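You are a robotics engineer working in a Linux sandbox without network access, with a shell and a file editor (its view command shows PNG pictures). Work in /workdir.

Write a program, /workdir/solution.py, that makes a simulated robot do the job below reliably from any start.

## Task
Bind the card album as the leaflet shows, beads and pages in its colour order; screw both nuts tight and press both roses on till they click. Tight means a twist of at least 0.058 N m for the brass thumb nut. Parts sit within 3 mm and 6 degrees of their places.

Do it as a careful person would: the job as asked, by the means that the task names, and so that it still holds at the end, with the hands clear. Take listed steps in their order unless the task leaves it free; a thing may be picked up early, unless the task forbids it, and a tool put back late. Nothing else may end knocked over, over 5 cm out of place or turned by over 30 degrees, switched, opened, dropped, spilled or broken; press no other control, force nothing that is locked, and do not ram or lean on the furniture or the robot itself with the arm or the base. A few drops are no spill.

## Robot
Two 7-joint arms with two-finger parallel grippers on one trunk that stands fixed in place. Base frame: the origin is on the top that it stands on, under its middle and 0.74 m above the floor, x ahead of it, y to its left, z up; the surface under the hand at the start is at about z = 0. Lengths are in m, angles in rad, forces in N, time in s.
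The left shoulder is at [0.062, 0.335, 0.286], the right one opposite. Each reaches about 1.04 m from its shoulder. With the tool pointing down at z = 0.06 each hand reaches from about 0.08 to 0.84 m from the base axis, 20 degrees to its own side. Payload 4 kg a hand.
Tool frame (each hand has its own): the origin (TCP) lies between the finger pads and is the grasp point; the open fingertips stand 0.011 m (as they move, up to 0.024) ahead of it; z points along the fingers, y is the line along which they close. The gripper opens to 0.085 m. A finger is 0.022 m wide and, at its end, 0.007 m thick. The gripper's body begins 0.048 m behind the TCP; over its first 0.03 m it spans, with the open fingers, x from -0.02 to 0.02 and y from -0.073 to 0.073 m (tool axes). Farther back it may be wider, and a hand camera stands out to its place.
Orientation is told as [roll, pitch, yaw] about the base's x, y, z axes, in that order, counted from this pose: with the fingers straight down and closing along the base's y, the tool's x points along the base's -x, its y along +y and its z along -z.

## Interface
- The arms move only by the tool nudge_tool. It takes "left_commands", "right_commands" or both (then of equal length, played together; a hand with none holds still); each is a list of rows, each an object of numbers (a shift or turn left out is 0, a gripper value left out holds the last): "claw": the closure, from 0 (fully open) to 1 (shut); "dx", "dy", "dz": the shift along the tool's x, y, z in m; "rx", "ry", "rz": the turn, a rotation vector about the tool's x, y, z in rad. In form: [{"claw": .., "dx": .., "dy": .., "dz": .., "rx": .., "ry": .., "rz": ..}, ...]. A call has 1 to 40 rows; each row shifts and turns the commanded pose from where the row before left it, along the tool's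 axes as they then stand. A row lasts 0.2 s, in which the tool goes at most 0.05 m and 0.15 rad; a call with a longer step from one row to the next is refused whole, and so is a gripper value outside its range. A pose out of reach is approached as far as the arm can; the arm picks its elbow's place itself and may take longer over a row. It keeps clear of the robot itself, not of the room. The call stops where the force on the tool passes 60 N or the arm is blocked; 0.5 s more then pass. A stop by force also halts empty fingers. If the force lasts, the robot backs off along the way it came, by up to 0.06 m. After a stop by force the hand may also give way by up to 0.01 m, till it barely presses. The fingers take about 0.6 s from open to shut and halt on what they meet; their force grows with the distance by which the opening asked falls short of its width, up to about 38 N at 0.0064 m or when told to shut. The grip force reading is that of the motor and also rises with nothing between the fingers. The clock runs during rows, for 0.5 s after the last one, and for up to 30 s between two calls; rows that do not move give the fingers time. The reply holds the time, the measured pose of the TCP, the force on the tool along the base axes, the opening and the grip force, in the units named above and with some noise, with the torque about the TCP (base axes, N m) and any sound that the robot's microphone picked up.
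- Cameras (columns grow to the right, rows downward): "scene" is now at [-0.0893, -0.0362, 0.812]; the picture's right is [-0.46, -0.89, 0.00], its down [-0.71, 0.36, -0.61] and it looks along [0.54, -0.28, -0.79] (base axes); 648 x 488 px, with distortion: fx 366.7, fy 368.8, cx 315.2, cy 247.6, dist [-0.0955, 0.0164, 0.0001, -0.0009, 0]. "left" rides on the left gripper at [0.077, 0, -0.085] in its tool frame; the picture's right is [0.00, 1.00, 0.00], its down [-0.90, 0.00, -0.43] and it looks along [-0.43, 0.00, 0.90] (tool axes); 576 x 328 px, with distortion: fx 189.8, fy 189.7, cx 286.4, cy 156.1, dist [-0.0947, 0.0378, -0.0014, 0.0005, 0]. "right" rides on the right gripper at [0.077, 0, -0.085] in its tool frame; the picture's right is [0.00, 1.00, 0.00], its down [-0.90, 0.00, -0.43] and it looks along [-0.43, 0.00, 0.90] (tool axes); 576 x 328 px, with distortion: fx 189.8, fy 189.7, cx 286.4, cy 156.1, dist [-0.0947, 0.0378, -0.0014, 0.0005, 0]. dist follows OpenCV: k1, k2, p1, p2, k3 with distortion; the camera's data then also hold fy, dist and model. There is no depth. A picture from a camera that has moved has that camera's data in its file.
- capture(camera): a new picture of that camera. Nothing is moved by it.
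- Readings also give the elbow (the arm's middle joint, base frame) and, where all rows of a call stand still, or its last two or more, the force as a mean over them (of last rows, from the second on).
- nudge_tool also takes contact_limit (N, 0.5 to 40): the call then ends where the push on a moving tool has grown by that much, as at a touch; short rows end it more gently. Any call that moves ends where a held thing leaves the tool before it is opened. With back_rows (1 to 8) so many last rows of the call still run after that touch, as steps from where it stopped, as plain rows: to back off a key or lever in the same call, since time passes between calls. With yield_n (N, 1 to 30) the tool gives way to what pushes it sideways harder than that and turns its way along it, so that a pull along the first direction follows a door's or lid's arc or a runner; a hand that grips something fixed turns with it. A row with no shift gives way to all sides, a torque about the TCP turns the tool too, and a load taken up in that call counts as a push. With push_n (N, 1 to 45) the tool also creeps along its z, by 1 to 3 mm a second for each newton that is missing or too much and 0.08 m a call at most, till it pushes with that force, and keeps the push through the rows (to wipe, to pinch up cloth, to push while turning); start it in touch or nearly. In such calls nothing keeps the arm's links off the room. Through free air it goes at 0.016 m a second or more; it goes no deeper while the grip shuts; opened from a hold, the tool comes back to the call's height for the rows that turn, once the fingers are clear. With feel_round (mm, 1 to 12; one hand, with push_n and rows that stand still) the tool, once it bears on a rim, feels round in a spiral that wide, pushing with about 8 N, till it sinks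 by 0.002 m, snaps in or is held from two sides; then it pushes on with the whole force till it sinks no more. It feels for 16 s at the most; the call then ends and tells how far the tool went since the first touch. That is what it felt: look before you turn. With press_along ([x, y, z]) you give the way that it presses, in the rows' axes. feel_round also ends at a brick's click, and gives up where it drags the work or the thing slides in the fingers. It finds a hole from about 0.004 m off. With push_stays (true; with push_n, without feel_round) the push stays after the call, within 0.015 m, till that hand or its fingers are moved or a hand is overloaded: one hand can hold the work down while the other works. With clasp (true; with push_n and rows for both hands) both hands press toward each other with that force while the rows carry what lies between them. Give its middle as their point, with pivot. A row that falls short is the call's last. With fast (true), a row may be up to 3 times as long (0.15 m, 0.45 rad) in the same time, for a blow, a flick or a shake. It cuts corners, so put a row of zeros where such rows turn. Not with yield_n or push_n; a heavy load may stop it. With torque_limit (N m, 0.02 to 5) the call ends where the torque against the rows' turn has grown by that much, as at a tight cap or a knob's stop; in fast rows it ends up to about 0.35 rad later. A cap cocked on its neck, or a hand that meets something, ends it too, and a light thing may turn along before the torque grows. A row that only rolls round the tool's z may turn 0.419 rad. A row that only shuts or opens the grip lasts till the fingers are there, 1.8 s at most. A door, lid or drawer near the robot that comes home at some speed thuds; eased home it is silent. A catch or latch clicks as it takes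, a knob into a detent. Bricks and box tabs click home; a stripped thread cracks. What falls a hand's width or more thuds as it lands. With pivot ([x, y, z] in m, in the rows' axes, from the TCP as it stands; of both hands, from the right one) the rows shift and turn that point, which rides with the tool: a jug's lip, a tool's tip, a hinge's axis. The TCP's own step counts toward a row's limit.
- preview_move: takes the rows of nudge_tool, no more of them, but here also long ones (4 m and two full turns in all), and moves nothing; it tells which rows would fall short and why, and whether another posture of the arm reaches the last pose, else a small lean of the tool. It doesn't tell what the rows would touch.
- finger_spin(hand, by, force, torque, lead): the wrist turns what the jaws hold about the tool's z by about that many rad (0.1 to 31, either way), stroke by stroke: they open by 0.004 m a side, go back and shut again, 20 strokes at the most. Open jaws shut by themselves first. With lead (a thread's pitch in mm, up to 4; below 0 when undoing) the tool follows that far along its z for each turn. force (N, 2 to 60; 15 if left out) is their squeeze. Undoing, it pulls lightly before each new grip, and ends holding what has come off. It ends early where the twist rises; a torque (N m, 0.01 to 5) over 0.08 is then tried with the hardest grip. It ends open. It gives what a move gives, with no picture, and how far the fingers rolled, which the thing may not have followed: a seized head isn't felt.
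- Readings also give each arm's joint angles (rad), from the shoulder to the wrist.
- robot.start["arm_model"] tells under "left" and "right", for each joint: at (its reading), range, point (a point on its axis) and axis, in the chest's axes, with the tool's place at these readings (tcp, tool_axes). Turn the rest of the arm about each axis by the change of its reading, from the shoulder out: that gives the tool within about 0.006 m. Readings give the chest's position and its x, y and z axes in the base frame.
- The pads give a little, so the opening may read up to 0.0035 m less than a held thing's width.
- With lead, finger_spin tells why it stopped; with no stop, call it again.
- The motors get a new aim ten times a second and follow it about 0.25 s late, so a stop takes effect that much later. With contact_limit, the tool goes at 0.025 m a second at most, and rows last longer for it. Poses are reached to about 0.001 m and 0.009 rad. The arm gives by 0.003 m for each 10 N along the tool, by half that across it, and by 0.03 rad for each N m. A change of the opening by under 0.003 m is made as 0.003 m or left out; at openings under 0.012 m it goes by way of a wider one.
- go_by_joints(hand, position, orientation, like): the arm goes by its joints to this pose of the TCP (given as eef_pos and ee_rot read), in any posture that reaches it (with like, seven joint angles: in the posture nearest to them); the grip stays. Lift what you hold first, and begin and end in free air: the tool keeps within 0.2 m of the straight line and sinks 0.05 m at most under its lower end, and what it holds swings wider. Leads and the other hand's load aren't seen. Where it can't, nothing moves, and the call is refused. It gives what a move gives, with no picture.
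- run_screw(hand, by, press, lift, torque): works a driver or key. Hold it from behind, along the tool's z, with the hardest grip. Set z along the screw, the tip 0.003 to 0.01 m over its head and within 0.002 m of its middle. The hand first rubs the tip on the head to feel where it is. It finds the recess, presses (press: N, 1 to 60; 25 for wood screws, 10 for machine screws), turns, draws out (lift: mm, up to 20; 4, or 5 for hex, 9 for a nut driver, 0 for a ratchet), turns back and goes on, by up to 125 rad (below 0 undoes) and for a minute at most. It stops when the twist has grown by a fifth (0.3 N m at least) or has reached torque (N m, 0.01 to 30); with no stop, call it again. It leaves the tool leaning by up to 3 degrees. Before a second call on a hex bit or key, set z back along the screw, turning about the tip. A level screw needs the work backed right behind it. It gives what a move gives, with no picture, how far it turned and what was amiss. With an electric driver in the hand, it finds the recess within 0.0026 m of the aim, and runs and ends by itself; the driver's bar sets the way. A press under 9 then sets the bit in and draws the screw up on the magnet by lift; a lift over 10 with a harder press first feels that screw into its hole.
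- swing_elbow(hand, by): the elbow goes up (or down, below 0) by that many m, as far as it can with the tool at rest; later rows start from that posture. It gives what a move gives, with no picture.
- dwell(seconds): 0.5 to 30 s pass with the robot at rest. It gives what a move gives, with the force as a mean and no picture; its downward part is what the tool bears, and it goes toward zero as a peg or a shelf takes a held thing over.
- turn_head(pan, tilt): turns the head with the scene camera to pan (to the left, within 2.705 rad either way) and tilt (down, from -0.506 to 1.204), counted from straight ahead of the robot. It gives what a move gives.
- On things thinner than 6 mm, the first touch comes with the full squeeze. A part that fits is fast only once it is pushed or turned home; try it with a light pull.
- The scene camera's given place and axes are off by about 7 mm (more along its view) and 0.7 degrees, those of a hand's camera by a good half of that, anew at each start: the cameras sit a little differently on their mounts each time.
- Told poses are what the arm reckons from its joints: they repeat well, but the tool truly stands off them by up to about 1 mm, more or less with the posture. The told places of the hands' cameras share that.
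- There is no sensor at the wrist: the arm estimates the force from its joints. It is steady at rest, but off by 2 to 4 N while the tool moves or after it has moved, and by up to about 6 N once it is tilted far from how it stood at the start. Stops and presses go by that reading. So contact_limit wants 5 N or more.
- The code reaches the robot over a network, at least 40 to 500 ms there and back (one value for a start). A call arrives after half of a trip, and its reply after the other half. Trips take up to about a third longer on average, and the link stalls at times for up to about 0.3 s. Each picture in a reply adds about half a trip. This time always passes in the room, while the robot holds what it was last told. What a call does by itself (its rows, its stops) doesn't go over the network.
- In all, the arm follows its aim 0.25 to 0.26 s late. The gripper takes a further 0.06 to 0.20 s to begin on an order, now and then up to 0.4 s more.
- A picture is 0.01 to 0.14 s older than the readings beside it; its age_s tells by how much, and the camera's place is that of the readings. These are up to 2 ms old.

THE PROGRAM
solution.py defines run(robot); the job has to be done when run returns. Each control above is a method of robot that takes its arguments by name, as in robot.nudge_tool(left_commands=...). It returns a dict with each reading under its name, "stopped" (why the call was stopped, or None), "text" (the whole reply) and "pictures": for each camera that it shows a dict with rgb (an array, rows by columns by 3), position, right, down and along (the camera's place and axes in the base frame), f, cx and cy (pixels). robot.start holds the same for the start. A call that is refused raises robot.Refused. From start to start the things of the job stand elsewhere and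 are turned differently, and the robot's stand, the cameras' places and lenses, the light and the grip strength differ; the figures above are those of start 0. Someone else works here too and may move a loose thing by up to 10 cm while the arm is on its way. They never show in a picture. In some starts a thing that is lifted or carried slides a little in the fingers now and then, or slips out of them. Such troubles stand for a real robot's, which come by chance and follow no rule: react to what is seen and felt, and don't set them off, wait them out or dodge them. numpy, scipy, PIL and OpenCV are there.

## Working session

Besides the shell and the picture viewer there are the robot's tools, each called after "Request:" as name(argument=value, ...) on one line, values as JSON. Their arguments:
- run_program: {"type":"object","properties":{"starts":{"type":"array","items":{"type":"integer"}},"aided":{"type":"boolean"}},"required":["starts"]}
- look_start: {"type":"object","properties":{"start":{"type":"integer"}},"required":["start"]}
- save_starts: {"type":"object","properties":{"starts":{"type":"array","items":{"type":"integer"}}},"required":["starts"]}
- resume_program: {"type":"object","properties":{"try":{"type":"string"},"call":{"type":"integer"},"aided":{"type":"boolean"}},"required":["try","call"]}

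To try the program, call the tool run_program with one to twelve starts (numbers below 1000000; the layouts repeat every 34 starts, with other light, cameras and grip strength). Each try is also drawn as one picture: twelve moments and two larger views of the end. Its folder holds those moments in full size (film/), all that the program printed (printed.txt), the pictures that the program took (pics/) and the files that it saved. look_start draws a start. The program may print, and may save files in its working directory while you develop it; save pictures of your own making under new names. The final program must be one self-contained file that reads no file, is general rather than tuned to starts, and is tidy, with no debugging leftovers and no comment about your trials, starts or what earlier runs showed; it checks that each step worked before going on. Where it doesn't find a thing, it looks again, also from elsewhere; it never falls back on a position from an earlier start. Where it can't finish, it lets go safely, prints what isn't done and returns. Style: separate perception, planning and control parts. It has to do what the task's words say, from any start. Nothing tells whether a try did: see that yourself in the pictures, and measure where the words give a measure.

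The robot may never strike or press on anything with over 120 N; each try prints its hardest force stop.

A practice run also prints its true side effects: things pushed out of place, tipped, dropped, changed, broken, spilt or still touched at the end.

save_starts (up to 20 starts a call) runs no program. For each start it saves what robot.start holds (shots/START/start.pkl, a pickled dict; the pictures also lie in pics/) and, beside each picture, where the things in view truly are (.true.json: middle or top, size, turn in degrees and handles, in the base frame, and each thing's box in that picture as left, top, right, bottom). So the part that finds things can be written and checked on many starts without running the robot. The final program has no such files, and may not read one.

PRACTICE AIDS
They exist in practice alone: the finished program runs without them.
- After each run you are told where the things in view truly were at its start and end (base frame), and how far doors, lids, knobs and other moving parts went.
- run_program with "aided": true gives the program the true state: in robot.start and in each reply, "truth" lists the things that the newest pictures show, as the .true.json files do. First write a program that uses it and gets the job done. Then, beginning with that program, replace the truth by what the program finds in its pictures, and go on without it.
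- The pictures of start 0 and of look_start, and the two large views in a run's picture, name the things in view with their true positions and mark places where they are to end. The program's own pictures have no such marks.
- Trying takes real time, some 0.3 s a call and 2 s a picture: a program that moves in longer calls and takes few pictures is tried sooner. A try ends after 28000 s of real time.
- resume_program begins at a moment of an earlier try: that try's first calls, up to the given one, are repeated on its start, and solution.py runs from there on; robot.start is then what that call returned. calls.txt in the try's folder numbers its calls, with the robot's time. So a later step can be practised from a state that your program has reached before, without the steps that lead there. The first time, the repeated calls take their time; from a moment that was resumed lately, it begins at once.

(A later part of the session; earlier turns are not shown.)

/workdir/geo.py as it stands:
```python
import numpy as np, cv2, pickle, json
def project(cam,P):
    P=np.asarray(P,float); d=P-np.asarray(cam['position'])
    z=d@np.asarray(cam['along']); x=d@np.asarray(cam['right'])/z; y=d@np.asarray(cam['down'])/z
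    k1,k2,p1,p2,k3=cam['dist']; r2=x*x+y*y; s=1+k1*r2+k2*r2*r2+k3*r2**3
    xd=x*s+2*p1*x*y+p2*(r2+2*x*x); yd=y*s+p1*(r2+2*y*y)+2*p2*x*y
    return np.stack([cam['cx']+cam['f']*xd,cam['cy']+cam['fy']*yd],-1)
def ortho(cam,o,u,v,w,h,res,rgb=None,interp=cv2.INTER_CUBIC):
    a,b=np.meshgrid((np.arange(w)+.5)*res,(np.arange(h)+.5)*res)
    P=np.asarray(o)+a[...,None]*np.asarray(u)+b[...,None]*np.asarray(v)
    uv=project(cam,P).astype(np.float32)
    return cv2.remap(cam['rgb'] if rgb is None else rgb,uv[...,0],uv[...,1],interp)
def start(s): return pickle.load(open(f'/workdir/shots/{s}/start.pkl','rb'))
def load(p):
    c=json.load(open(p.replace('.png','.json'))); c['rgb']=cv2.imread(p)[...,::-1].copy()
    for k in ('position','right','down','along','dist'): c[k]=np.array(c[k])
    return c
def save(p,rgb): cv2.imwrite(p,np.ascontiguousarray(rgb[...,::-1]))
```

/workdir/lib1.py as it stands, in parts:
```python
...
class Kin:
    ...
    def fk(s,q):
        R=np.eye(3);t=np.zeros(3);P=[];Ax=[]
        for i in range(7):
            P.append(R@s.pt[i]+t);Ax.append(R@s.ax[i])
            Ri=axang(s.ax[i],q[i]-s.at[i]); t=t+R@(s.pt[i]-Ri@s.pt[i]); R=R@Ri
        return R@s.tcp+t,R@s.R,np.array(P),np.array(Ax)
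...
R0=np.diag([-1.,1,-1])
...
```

Request:
run_program(starts=[2,7,16,31,33,25], aided=true)

```text
start 2: the program ran to its end; ended at 38 s after 25 calls; force stops 0; side effects: none; picture: runs/006_start2/film.png
truly, at the start (base frame, m): album back cover middle [0.524, -0.153, 0.044], turned 109.0 degrees; spacer bead middle [0.349, -0.021, 0.009], turned 61.0 degrees; spacer bead middle [0.746, -0.231, 0.011], turned 148.0 degrees; album page middle [0.886, -0.107, 0.012], turned -86.0 degrees; spacer bead middle [0.707, -0.369, 0.011], turned -169.0 degrees; spacer bead middle [0.364, -0.316, 0.011], turned 54.0 degrees; album page middle [0.272, -0.282, 0.012], turned -96.0 degrees; spacer bead middle [0.446, -0.012, 0.008], turned -5.0 degrees; spacer bead middle [0.673, -0.252, 0.011], turned -75.0 degrees; album page middle [0.295, -0.121, 0.012], turned 2.0 degrees; spacer bead middle [0.606, -0.322, 0.011], turned -165.0 degrees; spacer bead middle [0.743, -0.371, 0.011], turned -89.0 degrees; album page middle [0.881, -0.279, 0.012], turned -144.0 degrees; spacer bead middle [0.363, -0.216, 0.011], turned -110.0 degrees; spacer bead middle [0.352, -0.384, 0.011], turned -108.0 degrees; album front cover middle [0.511, -0.327, 0.013], turned -168.0 degrees
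truly, at the end (base frame, m): album back cover middle [0.524, -0.153, 0.044], turned 109.0 degrees; spacer bead middle [0.349, -0.021, 0.009], turned 61.0 degrees; spacer bead middle [0.746, -0.231, 0.011], turned 148.0 degrees; album page middle [0.886, -0.107, 0.012], turned -86.0 degrees; spacer bead middle [0.707, -0.369, 0.011], turned -169.0 degrees; spacer bead middle [0.364, -0.316, 0.011], turned 54.0 degrees; album page middle [0.272, -0.282, 0.012], turned -96.0 degrees; spacer bead middle [0.446, -0.012, 0.008], turned -5.0 degrees; spacer bead middle [0.673, -0.252, 0.011], turned -75.0 degrees; album page middle [0.295, -0.121, 0.012], turned 2.0 degrees; spacer bead middle [0.606, -0.322, 0.011], turned -165.0 degrees; spacer bead middle [0.743, -0.371, 0.011], turned -89.0 degrees; album page middle [0.881, -0.279, 0.012], turned -144.0 degrees; spacer bead middle [0.363, -0.216, 0.011], turned -110.0 degrees; spacer bead middle [0.352, -0.384, 0.011], turned -108.0 degrees; album front cover middle [0.511, -0.327, 0.013], turned -168.0 degrees
], 'yaw': 148.0, 'tilt': 0, 'foot_top_z': [0.006, 0.016]}, {'name': 'album page', 'centre': [0.886, -0.107, 0.012], 'size': [0.125, 0.12, 0.012], 'yaw': -86.0, 'tilt': 0, 'foot_top_z': [0.006, 0.019]}, {'name': 'spacer bead', 'centre': [0.707, -0.369, 0.011], 'size': [0.017, 0.017, 0.01], 'yaw': -169.0, 'tilt': 0, 'foot_top_z': [0.006, 0.016]}, {'name': 'spacer bead', 'centre': [0.364, -0.316, 0.011], 'size': [0.017, 0.017, 0.01], 'yaw': 54.0, 'tilt': 0, 'foot_top_z': [0.006, 0.016]}, {'name': 'album page', 'centre': [0.272, -0.282, 0.012], 'size': [0.125, 0.12, 0.012], 'yaw': -96.0, 'tilt': 0, 'foot_top_z': [0.006, 0.019]}, {'name': 'spacer bead', 'centre': [0.446, -0.012, 0.008], 'size': [0.017, 0.017, 0.01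], 'yaw': -5.0, 'tilt': 90, 'foot_top_z': [-0.003, 0.019]}, {'name': 'spacer bead', 'centre': [0.673, -0.252, 0.011], 'size': [0.017, 0.017, 0.01], 'yaw': -75.0, 'tilt': 0, 'foot_top_z': [0.006, 0.016]}, {'name': 'album page', 'centre': [0.295, -0.121, 0.012], 'size': [0.125, 0.12, 0.012], 'yaw': 2.0, 'tilt': 0, 'foot_top_z': [0.006, 0.019]}, {'name': 'spacer bead', 'centre': [0.606, -0.322, 0.011], 'size': [0.017, 0.017, 0.01], 'yaw': -165.0, 'tilt': 0, 'foot_top_z': [0.006, 0.016]}, {'name': 'spacer bead', 'centre': [0.743, -0.371, 0.011], 'size': [0.017, 0.017, 0.01], 'yaw': -89.0, 'tilt': 0, 'foot_top_z': [0.006, 0.016]}, {'name': 'album page', 'centre': [0.881, -0.279, 0.012], 'size': [0.125, 0.12, 0.012], 'yaw': -144.0, 'tilt': 0, 'foot_top_z': [0.006, 0.019]}, {'name': 'spacer bead', 'centre': [0.363, -0.216, 0.011], 'size': [0.017, 0.017, 0.01], 'yaw': -110.0, 'tilt': 0, 'foot_top_z': [0.006, 0.016]}, {'name': 'spacer bead', 'centre': [0.352, -0.384, 0.011], 'size': [0.017, 0.017, 0.01], 'yaw': -108.0, 'tilt': 0, 'foot_top_z': [0.006, 0.016]}, {'name': 'album front cover', 'centre': [0.511, -0.327, 0.013], 'size': [0.125, 0.12, 0.014], 'yaw': -168.0, 'tilt': 0, 'foot_top_z': [0.006, 0.02]}], 'pictures': {}}
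roll t 34.4 None [0.5511, -0.2011, 0.1402] err [ 1.1 -1.1  0.2] [ 3. -3.  3.] F [0.1, 0.4, 0.8] [-0.11, 0.01, -0.08] w 0.0853 0.0 q [-0.3  0.9 -1.   1.5  0.8  1.2  2. ] sw 0.73 4.2
move5 t 36.1 None [0.3962, -0.0548, 0.1249] err [-0.6 -0.  -0.1] [-1. -5.  2.] F [0.3, 0.8, 0.1] [0.04, -0.02, -0.02] w 0.0853 0.0 q [ 0.1  0.7 -1.   1.8  0.7  1.   1.5] sw 0.63 4.4
move3 t 37.5 None [0.4941, -0.0551, 0.124] err [ 0.3 -0.3 -1. ] [-1. -2.  0.] F [-0.1, -0.4, -1.0] [0.03, -0.08, -0.16] w 0.0853 0.1 q [ 0.1  0.9 -0.9  1.5  0.8  1.1  1.7] sw 0.71 3.5

start 7: the program ran to its end; ended at 38 s after 23 calls; force stops 0; side effects: none; picture: runs/006_start7/film.png
truly, at the start (base frame, m): album back cover middle [0.556, -0.148, 0.044], turned -1.0 degrees; spacer bead middle [0.668, -0.031, 0.011], turned 132.0 degrees; spacer bead middle [0.666, -0.217, 0.011], turned 55.0 degrees; album page middle [0.876, -0.07, 0.012], turned 41.0 degrees; spacer bead middle [0.67, -0.331, 0.011], turned -100.0 degrees; spacer bead middle [0.451, -0.197, 0.011], turned 172.0 degrees; album page middle [0.215, -0.318, 0.012], turned -155.0 degrees; spacer bead middle [0.57, -0.058, 0.011], turned -159.0 degrees; spacer bead middle [0.641, -0.366, 0.011], turned 28.0 degrees; album page middle [0.282, -0.11, 0.012], turned 0.0 degrees; spacer bead middle [0.464, -0.389, 0.008], turned -6.0 degrees; spacer bead middle [0.825, -0.388, 0.008], turned 179.0 degrees; album page middle [0.83, -0.277, 0.012], turned -3.0 degrees; spacer bead middle [0.652, -0.261, 0.011], turned 10.0 degrees; spacer bead middle [0.359, -0.356, 0.011], turned -96.0 degrees; album front cover middle [0.554, -0.308, 0.013], turned 0.0 degrees
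truly, at the end (base frame, m): album back cover middle [0.556, -0.148, 0.044], turned -1.0 degrees; spacer bead middle [0.668, -0.031, 0.011], turned 132.0 degrees; spacer bead middle [0.666, -0.217, 0.011], turned 55.0 degrees; album page middle [0.876, -0.07, 0.012], turned 41.0 degrees; spacer bead middle [0.67, -0.331, 0.011], turned -100.0 degrees; spacer bead middle [0.451, -0.197, 0.011], turned 172.0 degrees; album page middle [0.215, -0.318, 0.012], turned -155.0 degrees; spacer bead middle [0.57, -0.058, 0.011], turned -159.0 degrees; spacer bead middle [0.641, -0.366, 0.011], turned 28.0 degrees; album page middle [0.282, -0.11, 0.012], turned 0.0 degrees; spacer bead middle [0.464, -0.389, 0.008], turned -6.0 degrees; spacer bead middle [0.825, -0.388, 0.008], turned 179.0 degrees; album page middle [0.83, -0.277, 0.012], turned -3.0 degrees; spacer bead middle [0.652, -0.261, 0.011], turned 10.0 degrees; spacer bead middle [0.359, -0.356, 0.011], turned -96.0 degrees; album front cover middle [0.554, -0.308, 0.013], turned 0.0 degrees
 'centre': [0.668, -0.031, 0.011], 'size': [0.017, 0.017, 0.01], 'yaw': 132.0, 'tilt': 0, 'foot_top_z': [0.006, 0.016]}, {'name': 'spacer bead', 'centre': [0.666, -0.217, 0.011], 'size': [0.017, 0.017, 0.01], 'yaw': 55.0, 'tilt': 0, 'foot_top_z': [0.006, 0.016]}, {'name': 'album page', 'centre': [0.876, -0.07, 0.012], 'size': [0.125, 0.12, 0.012], 'yaw': 41.0, 'tilt': 0, 'foot_top_z': [0.006, 0.019]}, {'name': 'spacer bead', 'centre': [0.67, -0.331, 0.011], 'size': [0.017, 0.017, 0.01], 'yaw': -100.0, 'tilt': 0, 'foot_top_z': [0.006, 0.016]}, {'name': 'spacer bead', 'centre': [0.451, -0.197, 0.011], 'size': [0.017, 0.017, 0.01], 'yaw': 172.0, 'tilt': 0, 'foot_top_z': [0.006, 0.016]}, {'name': 'album page', 'centre': [0.215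, -0.318, 0.012], 'size': [0.125, 0.12, 0.012], 'yaw': -155.0, 'tilt': 0, 'foot_top_z': [0.006, 0.019]}, {'name': 'spacer bead', 'centre': [0.57, -0.058, 0.011], 'size': [0.017, 0.017, 0.01], 'yaw': -159.0, 'tilt': 0, 'foot_top_z': [0.006, 0.016]}, {'name': 'spacer bead', 'centre': [0.641, -0.366, 0.011], 'size': [0.017, 0.017, 0.01], 'yaw': 28.0, 'tilt': 0, 'foot_top_z': [0.006, 0.016]}, {'name': 'album page', 'centre': [0.282, -0.11, 0.012], 'size': [0.125, 0.12, 0.012], 'yaw': 0.0, 'tilt': 0, 'foot_top_z': [0.006, 0.019]}, {'name': 'spacer bead', 'centre': [0.464, -0.389, 0.008], 'size': [0.017, 0.017, 0.01], 'yaw': -6.0, 'tilt': 90, 'foot_top_z': [-0.003, 0.019]}, {'name': 'spacer bead', 'centre': [0.825, -0.388, 0.008], 'size': [0.017, 0.017, 0.01], 'yaw': 179.0, 'tilt': 27, 'foot_top_z': [0.0, 0.017]}, {'name': 'album page', 'centre': [0.83, -0.277, 0.012], 'size': [0.125, 0.12, 0.012], 'yaw': -3.0, 'tilt': 0, 'foot_top_z': [0.006, 0.019]}, {'name': 'spacer bead', 'centre': [0.652, -0.261, 0.011], 'size': [0.017, 0.017, 0.01], 'yaw': 10.0, 'tilt': 0, 'foot_top_z': [0.006, 0.016]}, {'name': 'spacer bead', 'centre': [0.359, -0.356, 0.011], 'size': [0.017, 0.017, 0.01], 'yaw': -96.0, 'tilt': 0, 'foot_top_z': [0.006, 0.016]}, {'name': 'album front cover', 'centre': [0.554, -0.308, 0.013], 'size': [0.125, 0.12, 0.014], 'yaw': 0.0, 'tilt': 0, 'foot_top_z': [0.006, 0.02]}], 'pictures': {}}
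roll t 35.9 None [0.5504, -0.1997, 0.1401] err [0.4 0.3 0.1] [-1. -3.  3.] F [-0.4, -1.6, 1.2] [0.08, -0.16, 0.02] w 0.0851 0.0 q [-0.3  0.9 -1.   1.5  0.8  1.2  2. ] sw 0.74 3.9
move5 t 38.3 None [0.512, -0.4031, 0.1253] err [0.2 0.7 0.3] [-1. -2.  0.] F [0.7, 0.3, 0.8] [-0.15, 0.02, 0.04] w 0.0851 0.1 q [-0.8  0.8 -1.   1.7  0.8  1.1  2.3] sw 0.71 5.9

start 16: the program ran to its end; ended at 46 s after 25 calls; force stops 0; side effects: none; picture: runs/006_start16/film.png
truly, at the start (base frame, m): album back cover middle [0.563, -0.154, 0.044], turned -2.0 degrees; spacer bead middle [0.642, -0.036, 0.011], turned 42.0 degrees; spacer bead middle [0.659, -0.28, 0.011], turned -59.0 degrees; album page middle [0.873, -0.116, 0.012], turned -45.0 degrees; spacer bead middle [0.65, -0.21, 0.011], turned -140.0 degrees; spacer bead middle [0.406, -0.392, 0.008], turned 5.0 degrees; album page middle [0.248, -0.32, 0.012], turned 81.0 degrees; spacer bead middle [0.599, -0.057, 0.011], turned -147.0 degrees; spacer bead middle [0.718, -0.292, 0.011], turned 90.0 degrees; album page middle [0.289, -0.111, 0.012], turned -1.0 degrees; spacer bead middle [0.448, -0.235, 0.011], turned 90.0 degrees; spacer bead middle [0.406, -0.336, 0.011], turned 114.0 degrees; album page middle [0.834, -0.287, 0.012], turned -4.0 degrees; spacer bead middle [0.657, -0.174, 0.011], turned 20.0 degrees; spacer bead middle [0.356, -0.39, 0.008], turned 170.0 degrees; album front cover middle [0.558, -0.314, 0.013], turned -1.0 degrees
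truly, at the end (base frame, m): album back cover middle [0.563, -0.154, 0.044], turned -2.0 degrees; spacer bead middle [0.642, -0.036, 0.011], turned 42.0 degrees; spacer bead middle [0.659, -0.28, 0.011], turned -59.0 degrees; album page middle [0.873, -0.116, 0.012], turned -45.0 degrees; spacer bead middle [0.65, -0.21, 0.011], turned -140.0 degrees; spacer bead middle [0.406, -0.392, 0.008], turned 5.0 degrees; album page middle [0.248, -0.32, 0.012], turned 81.0 degrees; spacer bead middle [0.599, -0.057, 0.011], turned -147.0 degrees; spacer bead middle [0.718, -0.292, 0.011], turned 90.0 degrees; album page middle [0.289, -0.111, 0.012], turned -1.0 degrees; spacer bead middle [0.448, -0.235, 0.011], turned 90.0 degrees; spacer bead middle [0.406, -0.336, 0.011], turned 114.0 degrees; album page middle [0.834, -0.287, 0.012], turned -4.0 degrees; spacer bead middle [0.657, -0.174, 0.011], turned 20.0 degrees; spacer bead middle [0.356, -0.39, 0.008], turned 170.0 degrees; album front cover middle [0.558, -0.314, 0.013], turned -1.0 degrees
, 0.017, 0.01], 'yaw': -59.0, 'tilt': 0, 'foot_top_z': [0.006, 0.016]}, {'name': 'album page', 'centre': [0.873, -0.116, 0.012], 'size': [0.125, 0.12, 0.012], 'yaw': -45.0, 'tilt': 0, 'foot_top_z': [0.006, 0.019]}, {'name': 'spacer bead', 'centre': [0.65, -0.21, 0.011], 'size': [0.017, 0.017, 0.01], 'yaw': -140.0, 'tilt': 0, 'foot_top_z': [0.006, 0.016]}, {'name': 'spacer bead', 'centre': [0.406, -0.392, 0.008], 'size': [0.017, 0.017, 0.01], 'yaw': 5.0, 'tilt': 90, 'foot_top_z': [-0.003, 0.019]}, {'name': 'album page', 'centre': [0.248, -0.32, 0.012], 'size': [0.125, 0.12, 0.012], 'yaw': 81.0, 'tilt': 0, 'foot_top_z': [0.006, 0.019]}, {'name': 'spacer bead', 'centre': [0.599, -0.057, 0.011], 'size': [0.017, 0.017, 0.01], 'yaw':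 -147.0, 'tilt': 0, 'foot_top_z': [0.006, 0.016]}, {'name': 'spacer bead', 'centre': [0.718, -0.292, 0.011], 'size': [0.017, 0.017, 0.01], 'yaw': 90.0, 'tilt': 0, 'foot_top_z': [0.006, 0.016]}, {'name': 'album page', 'centre': [0.289, -0.111, 0.012], 'size': [0.125, 0.12, 0.012], 'yaw': -1.0, 'tilt': 0, 'foot_top_z': [0.006, 0.019]}, {'name': 'spacer bead', 'centre': [0.448, -0.235, 0.011], 'size': [0.017, 0.017, 0.01], 'yaw': 90.0, 'tilt': 0, 'foot_top_z': [0.006, 0.016]}, {'name': 'spacer bead', 'centre': [0.406, -0.336, 0.011], 'size': [0.017, 0.017, 0.01], 'yaw': 114.0, 'tilt': 0, 'foot_top_z': [0.006, 0.016]}, {'name': 'album page', 'centre': [0.834, -0.287, 0.012], 'size': [0.125, 0.12, 0.012], 'yaw': -4.0, 'tilt': 0, 'foot_top_z': [0.006, 0.019]}, {'name': 'spacer bead', 'centre': [0.657, -0.174, 0.011], 'size': [0.017, 0.017, 0.01], 'yaw': 20.0, 'tilt': 0, 'foot_top_z': [0.006, 0.016]}, {'name': 'spacer bead', 'centre': [0.356, -0.39, 0.008], 'size': [0.017, 0.017, 0.01], 'yaw': 170.0, 'tilt': 90, 'foot_top_z': [-0.003, 0.019]}, {'name': 'album front cover', 'centre': [0.558, -0.314, 0.013], 'size': [0.125, 0.12, 0.014], 'yaw': -1.0, 'tilt': 0, 'foot_top_z': [0.006, 0.02]}], 'pictures': {}}
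roll t 41.1 None [0.5505, -0.2004, 0.1399] err [ 0.5 -0.4 -0.1] [-1. -4.  3.] F [-0.4, -0.9, 3.4] [0.13, -0.08, 0.03] w 0.0853 0.1 q [-0.3  0.9 -1.   1.5  0.8  1.2  2. ] sw 0.73 5.8
move6 t 43.3 None [0.4036, -0.4049, 0.125] err [-0.2 -0.1  0. ] [ 1. -4.  1.] F [1.1, -0.4, -0.2] [-0.02, 0.2, 0.05] w 0.0853 0.0 q [-1.   0.7 -1.1  2.1  0.8  0.9  2.3] sw 0.64 7.0
move2 t 45.0 None [0.4547, -0.4067, 0.1239] err [ 0.9  0.1 -1.1] [ 2. -1.  1.] F [-0.2, -0.3, 0.8] [0.08, -0.06, 0.0] w 0.0853 0.0 q [-0.9  0.7 -1.1  1.9  0.8  1.   2.3] sw 0.69 3.8

start 31: the program ran to its end; ended at 45 s after 23 calls; force stops 0; side effects: none; picture: runs/006_start31/film.png
truly, at the start (base frame, m): album back cover middle [0.485, -0.165, 0.044], turned 89.0 degrees; spacer bead middle [0.431, -0.011, 0.008], turned 173.0 degrees; spacer bead middle [0.782, -0.361, 0.011], turned -42.0 degrees; album page middle [0.798, -0.054, 0.012], turned -164.0 degrees; spacer bead middle [0.629, -0.377, 0.011], turned 80.0 degrees; spacer bead middle [0.192, -0.373, 0.011], turned 32.0 degrees; album page middle [0.196, -0.281, 0.012], turned -2.0 degrees; spacer bead middle [0.33, -0.132, 0.011], turned 128.0 degrees; spacer bead middle [0.742, -0.337, 0.011], turned 143.0 degrees; album page middle [0.194, -0.121, 0.012], turned 2.0 degrees; spacer bead middle [0.37, -0.25, 0.011], turned 12.0 degrees; spacer bead middle [0.303, -0.266, 0.011], turned 82.0 degrees; album page middle [0.779, -0.24, 0.012], turned -95.0 degrees; spacer bead middle [0.573, -0.254, 0.011], turned 67.0 degrees; spacer bead middle [0.289, -0.181, 0.011], turned -24.0 degrees; album front cover middle [0.472, -0.313, 0.013], turned 2.0 degrees
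truly, at the end (base frame, m): album back cover middle [0.485, -0.165, 0.044], turned 89.0 degrees; spacer bead middle [0.431, -0.011, 0.008], turned 173.0 degrees; spacer bead middle [0.782, -0.361, 0.011], turned -42.0 degrees; album page middle [0.798, -0.054, 0.012], turned -164.0 degrees; spacer bead middle [0.629, -0.377, 0.011], turned 80.0 degrees; spacer bead middle [0.192, -0.373, 0.011], turned 32.0 degrees; album page middle [0.196, -0.281, 0.012], turned -2.0 degrees; spacer bead middle [0.33, -0.132, 0.011], turned 128.0 degrees; spacer bead middle [0.742, -0.337, 0.011], turned 143.0 degrees; album page middle [0.194, -0.121, 0.012], turned 2.0 degrees; spacer bead middle [0.37, -0.25, 0.011], turned 12.0 degrees; spacer bead middle [0.303, -0.266, 0.011], turned 82.0 degrees; album page middle [0.779, -0.24, 0.012], turned -95.0 degrees; spacer bead middle [0.573, -0.254, 0.011], turned 67.0 degrees; spacer bead middle [0.289, -0.181, 0.011], turned -24.0 degrees; album front cover middle [0.472, -0.313, 0.013], turned 2.0 degrees
tre': [0.431, -0.011, 0.008], 'size': [0.017, 0.017, 0.01], 'yaw': 173.0, 'tilt': 90, 'foot_top_z': [-0.003, 0.019]}, {'name': 'spacer bead', 'centre': [0.782, -0.361, 0.011], 'size': [0.017, 0.017, 0.01], 'yaw': -42.0, 'tilt': 0, 'foot_top_z': [0.006, 0.016]}, {'name': 'album page', 'centre': [0.798, -0.054, 0.012], 'size': [0.125, 0.12, 0.012], 'yaw': -164.0, 'tilt': 0, 'foot_top_z': [0.006, 0.019]}, {'name': 'spacer bead', 'centre': [0.629, -0.377, 0.011], 'size': [0.017, 0.017, 0.01], 'yaw': 80.0, 'tilt': 0, 'foot_top_z': [0.006, 0.016]}, {'name': 'spacer bead', 'centre': [0.192, -0.373, 0.011], 'size': [0.017, 0.017, 0.01], 'yaw': 32.0, 'tilt': 0, 'foot_top_z': [0.006, 0.016]}, {'name': 'album page', 'centre': [0.196, -0.281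, 0.012], 'size': [0.125, 0.12, 0.012], 'yaw': -2.0, 'tilt': 0, 'foot_top_z': [0.006, 0.019]}, {'name': 'spacer bead', 'centre': [0.33, -0.132, 0.011], 'size': [0.017, 0.017, 0.01], 'yaw': 128.0, 'tilt': 0, 'foot_top_z': [0.006, 0.016]}, {'name': 'spacer bead', 'centre': [0.742, -0.337, 0.011], 'size': [0.017, 0.017, 0.01], 'yaw': 143.0, 'tilt': 0, 'foot_top_z': [0.006, 0.016]}, {'name': 'album page', 'centre': [0.194, -0.121, 0.012], 'size': [0.125, 0.12, 0.012], 'yaw': 2.0, 'tilt': 0, 'foot_top_z': [0.006, 0.019]}, {'name': 'spacer bead', 'centre': [0.37, -0.25, 0.011], 'size': [0.017, 0.017, 0.01], 'yaw': 12.0, 'tilt': 0, 'foot_top_z': [0.006, 0.016]}, {'name': 'spacer bead', 'centre': [0.303, -0.266, 0.011], 'size': [0.017, 0.017, 0.01], 'yaw': 82.0, 'tilt': 0, 'foot_top_z': [0.006, 0.016]}, {'name': 'album page', 'centre': [0.779, -0.24, 0.012], 'size': [0.125, 0.12, 0.012], 'yaw': -95.0, 'tilt': 0, 'foot_top_z': [0.006, 0.019]}, {'name': 'spacer bead', 'centre': [0.573, -0.254, 0.011], 'size': [0.017, 0.017, 0.01], 'yaw': 67.0, 'tilt': 0, 'foot_top_z': [0.006, 0.016]}, {'name': 'spacer bead', 'centre': [0.289, -0.181, 0.011], 'size': [0.017, 0.017, 0.01], 'yaw': -24.0, 'tilt': 0, 'foot_top_z': [0.006, 0.016]}, {'name': 'album front cover', 'centre': [0.472, -0.313, 0.013], 'size': [0.125, 0.12, 0.014], 'yaw': 2.0, 'tilt': 0, 'foot_top_z': [0.006, 0.02]}], 'pictures': {}}
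roll t 42.4 None [0.5511, -0.2003, 0.1396] err [ 1.1 -0.3 -0.4] [-1. -5.  1.] F [1.3, -0.7, 0.7] [0.03, 0.27, 0.11] w 0.0851 0.0 q [-0.3  0.9 -1.   1.5  0.8  1.2  2. ] sw 0.73 5.8
move4 t 44.3 None [0.4785, -0.0547, 0.125] err [-0.3  0.1  0. ] [-3. -1. -0.] F [0.9, -1.5, 0.8] [0.15, 0.17, -0.02] w 0.0851 0.1 q [ 0.1  0.8 -0.9  1.6  0.7  1.1  1.7] sw 0.69 5.7

start 33: the program ran to its end; ended at 36 s after 21 calls; force stops 0; side effects: none; picture: runs/006_start33/film.png
truly, at the start (base frame, m): album back cover middle [0.562, -0.151, 0.044], turned -1.0 degrees; spacer bead middle [0.688, -0.019, 0.009], turned 31.0 degrees; spacer bead middle [0.76, -0.384, 0.011], turned 167.0 degrees; album page middle [0.909, -0.107, 0.012], turned -166.0 degrees; spacer bead middle [0.654, -0.189, 0.011], turned 82.0 degrees; spacer bead middle [0.332, -0.277, 0.011], turned -50.0 degrees; album page middle [0.232, -0.276, 0.012], turned 84.0 degrees; spacer bead middle [0.379, -0.021, 0.011], turned 18.0 degrees; spacer bead middle [0.688, -0.291, 0.011], turned 35.0 degrees; album page middle [0.288, -0.111, 0.012], turned 0.0 degrees; spacer bead middle [0.687, -0.255, 0.011], turned -5.0 degrees; spacer bead middle [0.464, -0.174, 0.011], turned -140.0 degrees; album page middle [0.835, -0.281, 0.012], turned -3.0 degrees; spacer bead middle [0.312, -0.375, 0.011], turned 51.0 degrees; spacer bead middle [0.459, -0.243, 0.011], turned 126.0 degrees; album front cover middle [0.559, -0.311, 0.013], turned 0.0 degrees
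truly, at the end (base frame, m): album back cover middle [0.562, -0.151, 0.044], turned -1.0 degrees; spacer bead middle [0.688, -0.019, 0.009], turned 31.0 degrees; spacer bead middle [0.76, -0.384, 0.011], turned 167.0 degrees; album page middle [0.909, -0.107, 0.012], turned -166.0 degrees; spacer bead middle [0.654, -0.189, 0.011], turned 82.0 degrees; spacer bead middle [0.332, -0.277, 0.011], turned -50.0 degrees; album page middle [0.232, -0.276, 0.012], turned 84.0 degrees; spacer bead middle [0.379, -0.021, 0.011], turned 18.0 degrees; spacer bead middle [0.688, -0.291, 0.011], turned 35.0 degrees; album page middle [0.288, -0.111, 0.012], turned 0.0 degrees; spacer bead middle [0.687, -0.255, 0.011], turned -5.0 degrees; spacer bead middle [0.464, -0.174, 0.011], turned -140.0 degrees; album page middle [0.835, -0.281, 0.012], turned -3.0 degrees; spacer bead middle [0.312, -0.375, 0.011], turned 51.0 degrees; spacer bead middle [0.459, -0.243, 0.011], turned 126.0 degrees; album front cover middle [0.559, -0.311, 0.013], turned 0.0 degrees
{'name': 'album back cover', 'centre': [0.562, -0.151, 0.044], 'size': [0.125, 0.12, 0.077], 'yaw': -1.0, 'tilt': 0, 'foot_top_z': [0.006, 0.083]}, {'name': 'spacer bead', 'centre': [0.688, -0.019, 0.009], 'size': [0.017, 0.017, 0.01], 'yaw': 31.0, 'tilt': 35, 'foot_top_z': [-0.002, 0.02]}, {'name': 'spacer bead', 'centre': [0.76, -0.384, 0.011], 'size': [0.017, 0.017, 0.01], 'yaw': 167.0, 'tilt': 0, 'foot_top_z': [0.006, 0.016]}, {'name': 'album page', 'centre': [0.909, -0.107, 0.012], 'size': [0.125, 0.12, 0.012], 'yaw': -166.0, 'tilt': 0, 'foot_top_z': [0.006, 0.019]}, {'name': 'spacer bead', 'centre': [0.654, -0.189, 0.011], 'size': [0.017, 0.017, 0.01], 'yaw': 82.0, 'tilt': 0, 'foot_top_z': [0.006, 0.016]}, {'name': 'spacer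 bead', 'centre': [0.332, -0.277, 0.011], 'size': [0.017, 0.017, 0.01], 'yaw': -50.0, 'tilt': 0, 'foot_top_z': [0.006, 0.016]}, {'name': 'album page', 'centre': [0.232, -0.276, 0.012], 'size': [0.125, 0.12, 0.012], 'yaw': 84.0, 'tilt': 0, 'foot_top_z': [0.006, 0.019]}, {'name': 'spacer bead', 'centre': [0.379, -0.021, 0.011], 'size': [0.017, 0.017, 0.01], 'yaw': 18.0, 'tilt': 0, 'foot_top_z': [0.006, 0.016]}, {'name': 'spacer bead', 'centre': [0.688, -0.291, 0.011], 'size': [0.017, 0.017, 0.01], 'yaw': 35.0, 'tilt': 0, 'foot_top_z': [0.006, 0.016]}, {'name': 'album page', 'centre': [0.288, -0.111, 0.012], 'size': [0.125, 0.12, 0.012], 'yaw': 0.0, 'tilt': 0, 'foot_top_z': [0.006, 0.019]}, {'name': 'spacer bead', 'centre': [0.687, -0.255, 0.011], 'size': [0.017, 0.017, 0.01], 'yaw': -5.0, 'tilt': 0, 'foot_top_z': [0.006, 0.016]}, {'name': 'spacer bead', 'centre': [0.464, -0.174, 0.011], 'size': [0.017, 0.017, 0.01], 'yaw': -140.0, 'tilt': 0, 'foot_top_z': [0.006, 0.016]}, {'name': 'album page', 'centre': [0.835, -0.281, 0.012], 'size': [0.125, 0.12, 0.012], 'yaw': -3.0, 'tilt': 0, 'foot_top_z': [0.006, 0.019]}, {'name': 'spacer bead', 'centre': [0.312, -0.375, 0.011], 'size': [0.017, 0.017, 0.01], 'yaw': 51.0, 'tilt': 0, 'foot_top_z': [0.006, 0.016]}, {'name': 'spacer bead', 'centre': [0.459, -0.243, 0.011], 'size': [0.017, 0.017, 0.01], 'yaw': 126.0, 'tilt': 0, 'foot_top_z': [0.006, 0.016]}, {'name': 'album front cover', 'centre': [0.559, -0.311, 0.013], 'size': [0.125, 0.12, 0.014], 'yaw': 0.0, 'tilt': 0, 'foot_top_z': [0.006, 0.02]}], 'pictures': {}}
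roll t 36.0 None [0.5501, -0.2001, 0.1396] err [ 0.1 -0.1 -0.4] [-1. -3.  1.] F [-0.2, -0.6, 2.0] [-0.03, -0.11, -0.08] w 0.0853 0.0 q [-0.3  0.9 -1.   1.5  0.8  1.2  2. ] sw 0.73 4.4

start 25: the program ran to its end; ended at 37 s after 25 calls; force stops 0; side effects: none; picture: runs/006_start25/film.png
truly, at the start (base frame, m): album back cover middle [0.566, -0.149, 0.044], turned -1.0 degrees; spacer bead middle [0.401, -0.066, 0.011], turned -132.0 degrees; spacer bead middle [0.668, -0.301, 0.011], turned 32.0 degrees; album page middle [0.897, -0.08, 0.012], turned -30.0 degrees; spacer bead middle [0.677, -0.197, 0.011], turned 170.0 degrees; spacer bead middle [0.423, -0.198, 0.011], turned 133.0 degrees; album page middle [0.29, -0.271, 0.012], turned -4.0 degrees; spacer bead middle [0.317, -0.008, 0.008], turned 10.0 degrees; spacer bead middle [0.802, -0.377, 0.011], turned 29.0 degrees; album page middle [0.292, -0.111, 0.012], turned 0.0 degrees; spacer bead middle [0.469, -0.306, 0.011], turned 147.0 degrees; spacer bead middle [0.426, -0.348, 0.011], turned 152.0 degrees; album page middle [0.84, -0.276, 0.012], turned -3.0 degrees; spacer bead middle [0.387, -0.374, 0.011], turned 168.0 degrees; spacer bead middle [0.267, -0.004, 0.008], turned 3.0 degrees; album front cover middle [0.565, -0.309, 0.013], turned 0.0 degrees
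truly, at the end (base frame, m): album back cover middle [0.566, -0.149, 0.044], turned -1.0 degrees; spacer bead middle [0.401, -0.066, 0.011], turned -132.0 degrees; spacer bead middle [0.668, -0.301, 0.011], turned 32.0 degrees; album page middle [0.897, -0.08, 0.012], turned -30.0 degrees; spacer bead middle [0.677, -0.197, 0.011], turned 170.0 degrees; spacer bead middle [0.423, -0.198, 0.011], turned 133.0 degrees; album page middle [0.29, -0.271, 0.012], turned -4.0 degrees; spacer bead middle [0.317, -0.008, 0.008], turned 10.0 degrees; spacer bead middle [0.802, -0.377, 0.011], turned 29.0 degrees; album page middle [0.292, -0.111, 0.012], turned 0.0 degrees; spacer bead middle [0.469, -0.306, 0.011], turned 147.0 degrees; spacer bead middle [0.426, -0.348, 0.011], turned 152.0 degrees; album page middle [0.84, -0.276, 0.012], turned -3.0 degrees; spacer bead middle [0.387, -0.374, 0.011], turned 168.0 degrees; spacer bead middle [0.267, -0.004, 0.008], turned 3.0 degrees; album front cover middle [0.565, -0.309, 0.013], turned 0.0 degrees
[0.017, 0.017, 0.01], 'yaw': 32.0, 'tilt': 0, 'foot_top_z': [0.006, 0.016]}, {'name': 'album page', 'centre': [0.897, -0.08, 0.012], 'size': [0.125, 0.12, 0.012], 'yaw': -30.0, 'tilt': 0, 'foot_top_z': [0.006, 0.019]}, {'name': 'spacer bead', 'centre': [0.677, -0.197, 0.011], 'size': [0.017, 0.017, 0.01], 'yaw': 170.0, 'tilt': 0, 'foot_top_z': [0.006, 0.016]}, {'name': 'spacer bead', 'centre': [0.423, -0.198, 0.011], 'size': [0.017, 0.017, 0.01], 'yaw': 133.0, 'tilt': 0, 'foot_top_z': [0.006, 0.016]}, {'name': 'album page', 'centre': [0.29, -0.271, 0.012], 'size': [0.125, 0.12, 0.012], 'yaw': -4.0, 'tilt': 0, 'foot_top_z': [0.006, 0.019]}, {'name': 'spacer bead', 'centre': [0.317, -0.008, 0.008], 'size': [0.017, 0.017, 0.01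], 'yaw': 10.0, 'tilt': 26, 'foot_top_z': [-0.001, 0.017]}, {'name': 'spacer bead', 'centre': [0.802, -0.377, 0.011], 'size': [0.017, 0.017, 0.01], 'yaw': 29.0, 'tilt': 0, 'foot_top_z': [0.006, 0.016]}, {'name': 'album page', 'centre': [0.292, -0.111, 0.012], 'size': [0.125, 0.12, 0.012], 'yaw': 0.0, 'tilt': 0, 'foot_top_z': [0.006, 0.019]}, {'name': 'spacer bead', 'centre': [0.469, -0.306, 0.011], 'size': [0.017, 0.017, 0.01], 'yaw': 147.0, 'tilt': 0, 'foot_top_z': [0.006, 0.016]}, {'name': 'spacer bead', 'centre': [0.426, -0.348, 0.011], 'size': [0.017, 0.017, 0.01], 'yaw': 152.0, 'tilt': 0, 'foot_top_z': [0.006, 0.016]}, {'name': 'album page', 'centre': [0.84, -0.276, 0.012], 'size': [0.125, 0.12, 0.012], 'yaw': -3.0, 'tilt': 0, 'foot_top_z': [0.006, 0.019]}, {'name': 'spacer bead', 'centre': [0.387, -0.374, 0.011], 'size': [0.017, 0.017, 0.01], 'yaw': 168.0, 'tilt': 0, 'foot_top_z': [0.006, 0.016]}, {'name': 'spacer bead', 'centre': [0.267, -0.004, 0.008], 'size': [0.017, 0.017, 0.01], 'yaw': 3.0, 'tilt': 90, 'foot_top_z': [-0.003, 0.019]}, {'name': 'album front cover', 'centre': [0.565, -0.309, 0.013], 'size': [0.125, 0.12, 0.014], 'yaw': 0.0, 'tilt': 0, 'foot_top_z': [0.006, 0.02]}], 'pictures': {}}
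roll t 32.4 None [0.5504, -0.1999, 0.1398] err [ 0.4  0.1 -0.2] [-1. -3.  2.] F [1.3, -1.7, -0.3] [0.16, 0.17, 0.03] w 0.0851 0.0 q [-0.3  0.9 -1.   1.5  0.8  1.2  2. ] sw 0.73 4.0
move7 t 35.1 None [0.3156, -0.0553, 0.1245] err [ 0.8 -0.5 -0.5] [-1. -2.  0.] F [-1.2, -3.1, 1.3] [0.59, -0.1, 0.0] w 0.0851 0.1 q [ 0.1  0.6 -1.   2.   0.7  0.9  1.3] sw 0.57 7.4
move2 t 37.1 None [0.3649, -0.0545, 0.1258] err [0.1 0.3 0.8] [-1. -2.  0.] F [0.3, -1.3, -0.3] [0.12, 0.05, -0.05] w 0.0851 0.1 q [ 0.1  0.7 -1.   1.9  0.7  1.   1.4] sw 0.62 5.8
```

```bash
cd /workdir; ls runs; cat runs/*_start2/printed.txt | cut -c1-900; grep -h "stopped\|lean" runs/006*/printed.txt | cut -c1-200
```

```text
002_start1
004_start0
005_start1
005_start12
006_start16
006_start2
006_start25
006_start31
006_start33
006_start7
move7 t 2.8 None [0.4534, -0.4329, 0.2698] err [0.2 0.2 0. ] [0. 0. 0.] F [-0.3, 0.2, 0.2] [-0.03, -0.03, 0.0] w 0.0853 0.0 q [ 0.5  0.4  1.1  1.7 -0.4  1.3 -2.5] sw -0.44 7.0
[0.1598, 0.294, 0.693] [0.394, 0.258, -0.145, 0.831, 0.04, 2.053, 2.628]
[-0.54  0.56 -1.54  2.15  0.65  1.07  1.81] 1.0368000903942103e-06
go t 15.9 None [0.3, -0.1798, 0.1901] err [0.  0.2 0.1] [-3.  2. -4.] F [-0.4, 0.7, 0.7] [-0.03, -0.14, -0.08] w 0.0853 0.1 q [-0.5  0.6 -1.5  2.1  0.6  1.1  1.8] sw 0.7 32.5
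move5 t 17.6 None [0.4806, -0.2001, 0.1693] err [ 0.6 -0.1 -0.7] [-3.  4. -4.] F [-0.3, 0.2, -1.2] [-0.07, -0.07, -0.1] w 0.0853 0.2 q [-0.4  0.8 -1.3  1.7  0.8  1.3  2.1] sw 0.87 4.4
move5 t 19.3 None [0.6602, -0.2002, 0.1699] err [ 0.2 -0.2 -0.1] [ 0.  7. -2.] F [-1.6, 0.8, -0.9] [-0.15, -0.29, -0.16] w 0.0853 0.1 q [-0.2  1.1 -1.1  1.   0.9  1.5  2.5] sw 0.99 3.9
move4 t 20.8 None [0.8298, -0.1997, 0.1998] err [-0.2  0.3 -0.2] [2. 3. 1.] F [-0.6, 0.8, -1.4] [-0.14, -0.29, -0.12] w 0.0853 0.0 q [-0.1  1.1 -1.1  0.8  1.2  1.2  2.5] sw 0.97 3.9
move7 t 22.9 None [0.5594, -0.2208, 0.1397] err [-0.6 -0.8 -0.3] [-1. -0.  3.] F [-0.6, 1.3, -0.9] [-0.13, 0.0, -0.01] w 0.0853 0.0 q [-0.4  1.  -1.2  1.5  0.9  1.3  2.2] sw 0.92 5.5
roll t 25.9 None [0.5601, -0.2196, 0.1402] err [0.1 0.4 0.2] [ 3. -0. -6.] F [-0.8, 1.7, 1.0] [-0.14, -0.16, -0.1] w 0.0853 0.2 q [ 0.8  0.9  1.2  1.5 -0.8  1.3  0.5] sw -0.84 7.9
roll t 27.7 None [0.5603, -0.2208, 0.1404] err [ 0.3 -0.8  0.4] [-2.  2.  5.] F [0.0, -0.7, 0.7] [0.1, -0.06, -0.04] w 0.0853 0.2 q [ 0.2  0.6 -0.   1.5  0.   1.   1.3] sw 0.03 4.9
move9 t 30.2 None [0.5503, -0.1207, 0.1899] err [ 0.3 -0.7 -0.1] [-5. -1.  1.] F [-2.5, 0.9, -7.7] [0.92, -0.16, -0.16] w 0.0853 0.1 q [-0.6  1.  -0.7  1.7 -0.8  0.9  2.3] sw 0.58 5.9
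move9 t 32.9 None [0.5504, -0.1998, 0.1404] err [0.4 0.2 0.4] [-0. -5. -3.] F [-0.8, 0.3, -0.5] [0.02, -0.08, -0.02] w 0.0853 0.1 q [ 0.2  0.6 -0.   1.5  0.   1.   1.3] sw 0.04 6.4
{'stopped': None, 'text': 'every row is in reach', 'every row is in reach': '', 'truth': [{'name': 'album back cover', 'centre': [0.524, -0.153, 0.044], 'size': [0.125, 0.12, 0.077], 'yaw': 109.0, 'tilt': 0, 'foot_top_z': [0.006, 0.083]}, {'name': 'spacer bead', 'centre': [0.349, -0.021, 0.009], 'size': [0.017, 0.017, 0.01], 'yaw': 61.0, 'tilt': 37, 'foot_top_z': [-0.002, 0.02]}, {'name': 'spacer bead', 'centre': [0.746, -0.231, 0.011], 'size': [0.017, 0.017, 0.01], 'yaw': 148.0, 'tilt': 0, 'foot_top_z': [0.006, 0.016]}, {'name': 'album page', 'centre': [0.886, -0.107, 0.012], 'size': [0.125, 0.12, 0.012], 'yaw': -86.0, 'tilt': 0, 'foot_top_z': [0.006, 0.019]}, {'name': 'spacer bead', 'centre': [0.707, -0.369, 0.011], 'size': [0.017, 0.017, 0.01], 'yaw': -169.0, 'tilt': 0, 'foot_top_z': [0.006, 0.016]}, {'name': 'spacer bead', 'centre': [0.364, -0.316, 0.011], 'size': [0.017, 0.017, 0.01
roll t 34.4 None [0.5511, -0.2011, 0.1402] err [ 1.1 -1.1  0.2] [ 3. -3.  3.] F [0.1, 0.4, 0.8] [-0.11, 0.01, -0.08] w 0.0853 0.0 q [-0.3  0.9 -1.   1.5  0.8  1.2  2. ] sw 0.73 4.2
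move5 t 36.1 None [0.3962, -0.0548, 0.1249] err [-0.6 -0.  -0.1] [-1. -5.  2.] F [0.3, 0.8, 0.1] [0.04, -0.02, -0.02] w 0.0853 0.0 q [ 0.1  0.7 -1.   1.8  0.7  1.   1.5] sw 0.63 4.4
move3 t 37.5 None [0.4941, -0.0551, 0.124] err [ 0.3 -0.3 -1. ] [-1. -2.  0.] F [-0.1, -0.4, -1.0] [0.03, -0.08, -0.16] w 0.0853 0.1 q [ 0.1  0.9 -0.9  1.5  0.8  1.1  1.7] sw 0.71 3.5
{'stopped': None, 'text': 'every row is in reach', 'every row is in reach': '', 'truth': [{'name': 'album back cover', 'centre': [0.563, -0.154, 0.044], 'size': [0.125, 0.12, 0.077], 'yaw': -2.0, 'til
{'stopped': None, 'text': 'every row is in reach', 'every row is in reach': '', 'truth': [{'name': 'album back cover', 'centre': [0.524, -0.153, 0.044], 'size': [0.125, 0.12, 0.077], 'yaw': 109.0, 'ti
{'stopped': None, 'text': 'every row is in reach', 'every row is in reach': '', 'truth': [{'name': 'album back cover', 'centre': [0.566, -0.149, 0.044], 'size': [0.125, 0.12, 0.077], 'yaw': -1.0, 'til
{'stopped': None, 'text': 'every row is in reach', 'every row is in reach': '', 'truth': [{'name': 'album back cover', 'centre': [0.485, -0.165, 0.044], 'size': [0.125, 0.12, 0.077], 'yaw': 89.0, 'til
{'stopped': None, 'text': 'every row is in reach', 'every row is in reach': '', 'truth': [{'name': 'album back cover', 'centre': [0.562, -0.151, 0.044], 'size': [0.125, 0.12, 0.077], 'yaw': -1.0, 'til
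{'stopped': None, 'text': 'every row is in reach', 'every row is in reach': '', 'truth': [{'name': 'album back cover', 'centre': [0.556, -0.148, 0.044], 'size': [0.125, 0.12, 0.077], 'yaw': -1.0, 'til
```

```bash
cd /workdir; cat > fitik.py <<'E'
from kin import *
from geo import *
from lib1 import rot
from scipy.optimize import least_squares
np.set_printoptions(precision=2,suppress=True,linewidth=150)
D=[]
for s in (2,7):
    k=Kin(start(s)); Q=pickle.load(open(f'runs/006_start{s}/q.pkl','rb'))
    for (c0,q0),c1,q1 in Q: D.append((k,np.array(q0),c1[0]-c0[0],Rot.from_matrix(c1[1]@c0[1].T).as_rotvec(),np.array(q1)))
    L=pickle.load(open(f'runs/006_start{s}/log.pkl','rb'))
    qs=[np.array(l[1]['right_joint angles']) for l in L]
    D.append((k,qs[4],np.zeros(3),np.array([0,0,-np.pi]),qs[5])); D.append((k,qs[5],np.zeros(3),np.array([0,0,np.pi/2]),qs[6]))
def sim(k,q,dp,dr,w,n=20):
    q=q.copy(); p0,R0,_,_=k.fk(q)
    for i in range(1,n+1):
        p=p0+dp*i/n; R=Rot.from_rotvec(dr*i/n).as_matrix()@R0
        for _ in range(2):
            pc,Rc,P,Ax=k.fk(q); e=np.r_[p-pc,Rot.from_matrix(R@Rc.T).as_rotvec()]
            J=np.vstack([np.cross(Ax,pc-P).T,Ax.T]); q+=(J/w).T@np.linalg.solve((J/w)@J.T,e)
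    return q
f=lambda x: np.concatenate([sim(*d[:4],np.exp(np.r_[x,0]))-d[4] for d in D])
print(np.abs(f(np.zeros(6))).reshape(-1,7).max(1))
r=least_squares(lambda x:np.r_[f(x),0.01*x],np.zeros(6),max_nfev=15); print(np.exp(r.x),np.abs(f(r.x)).reshape(-1,7).max(1))
for d in D[:9]: print(d[1],d[4])
E
python3 fitik.py; python3 - <<'E'
from geo import *
ims=[]
for s in (2,31):
    L=pickle.load(open(f'runs/006_start{s}/log.pkl','rb'))
    ims.append(cv2.resize(L[7][0]['rgb'][:260,:],None,fx=2.2,fy=2.2,interpolation=cv2.INTER_CUBIC))
save('v/a.png',np.vstack(ims))
E
```

```text
[0.01 0.01 0.02 0.01 0.01 0.02 0.02 0.01 1.61 0.83 0.01 0.01 0.01 0.01 0.   0.02 0.02 1.61 0.82]
[ 1.14  1.1   0.   10.32  0.02  0.12] [0.01 0.02 0.02 0.   0.01 0.01 0.03 0.02 0.01 0.02 0.01 0.02 0.01 0.02 0.01 0.01 0.07 0.   0.01]
[-0.53  0.56 -1.53  2.14  0.65  1.08  1.8 ] [-0.41  0.83 -1.26  1.71  0.83  1.25  2.09]
[-0.41  0.83 -1.26  1.71  0.83  1.25  2.09] [-0.17  1.08 -1.13  0.98  0.92  1.52  2.46]
[-0.17  1.08 -1.13  0.98  0.92  1.52  2.46] [-0.09  1.12 -1.06  0.79  1.16  1.2   2.52]
[-0.09  1.12 -1.06  0.79  1.16  1.2   2.52] [-0.37  0.96 -1.18  1.5   0.91  1.3   2.24]
[ 0.19  0.64 -0.03  1.51  0.02  0.99  1.35] [-0.57  0.99 -0.69  1.66 -0.8   0.95  2.26]
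[-0.57  0.99 -0.69  1.66 -0.8   0.95  2.26] [ 0.23  0.63 -0.04  1.54  0.03  0.97  1.29]
[-0.28  0.86 -0.99  1.52  0.75  1.18  2.  ] [ 0.08  0.74 -0.96  1.8   0.72  1.    1.5 ]
[ 0.08  0.74 -0.96  1.8   0.72  1.    1.5 ] [ 0.06  0.88 -0.95  1.51  0.75  1.15  1.69]
[-0.37  0.96 -1.18  1.5   0.91  1.3   2.24] [ 0.83  0.89  1.16  1.55 -0.84  1.27  0.45]
```

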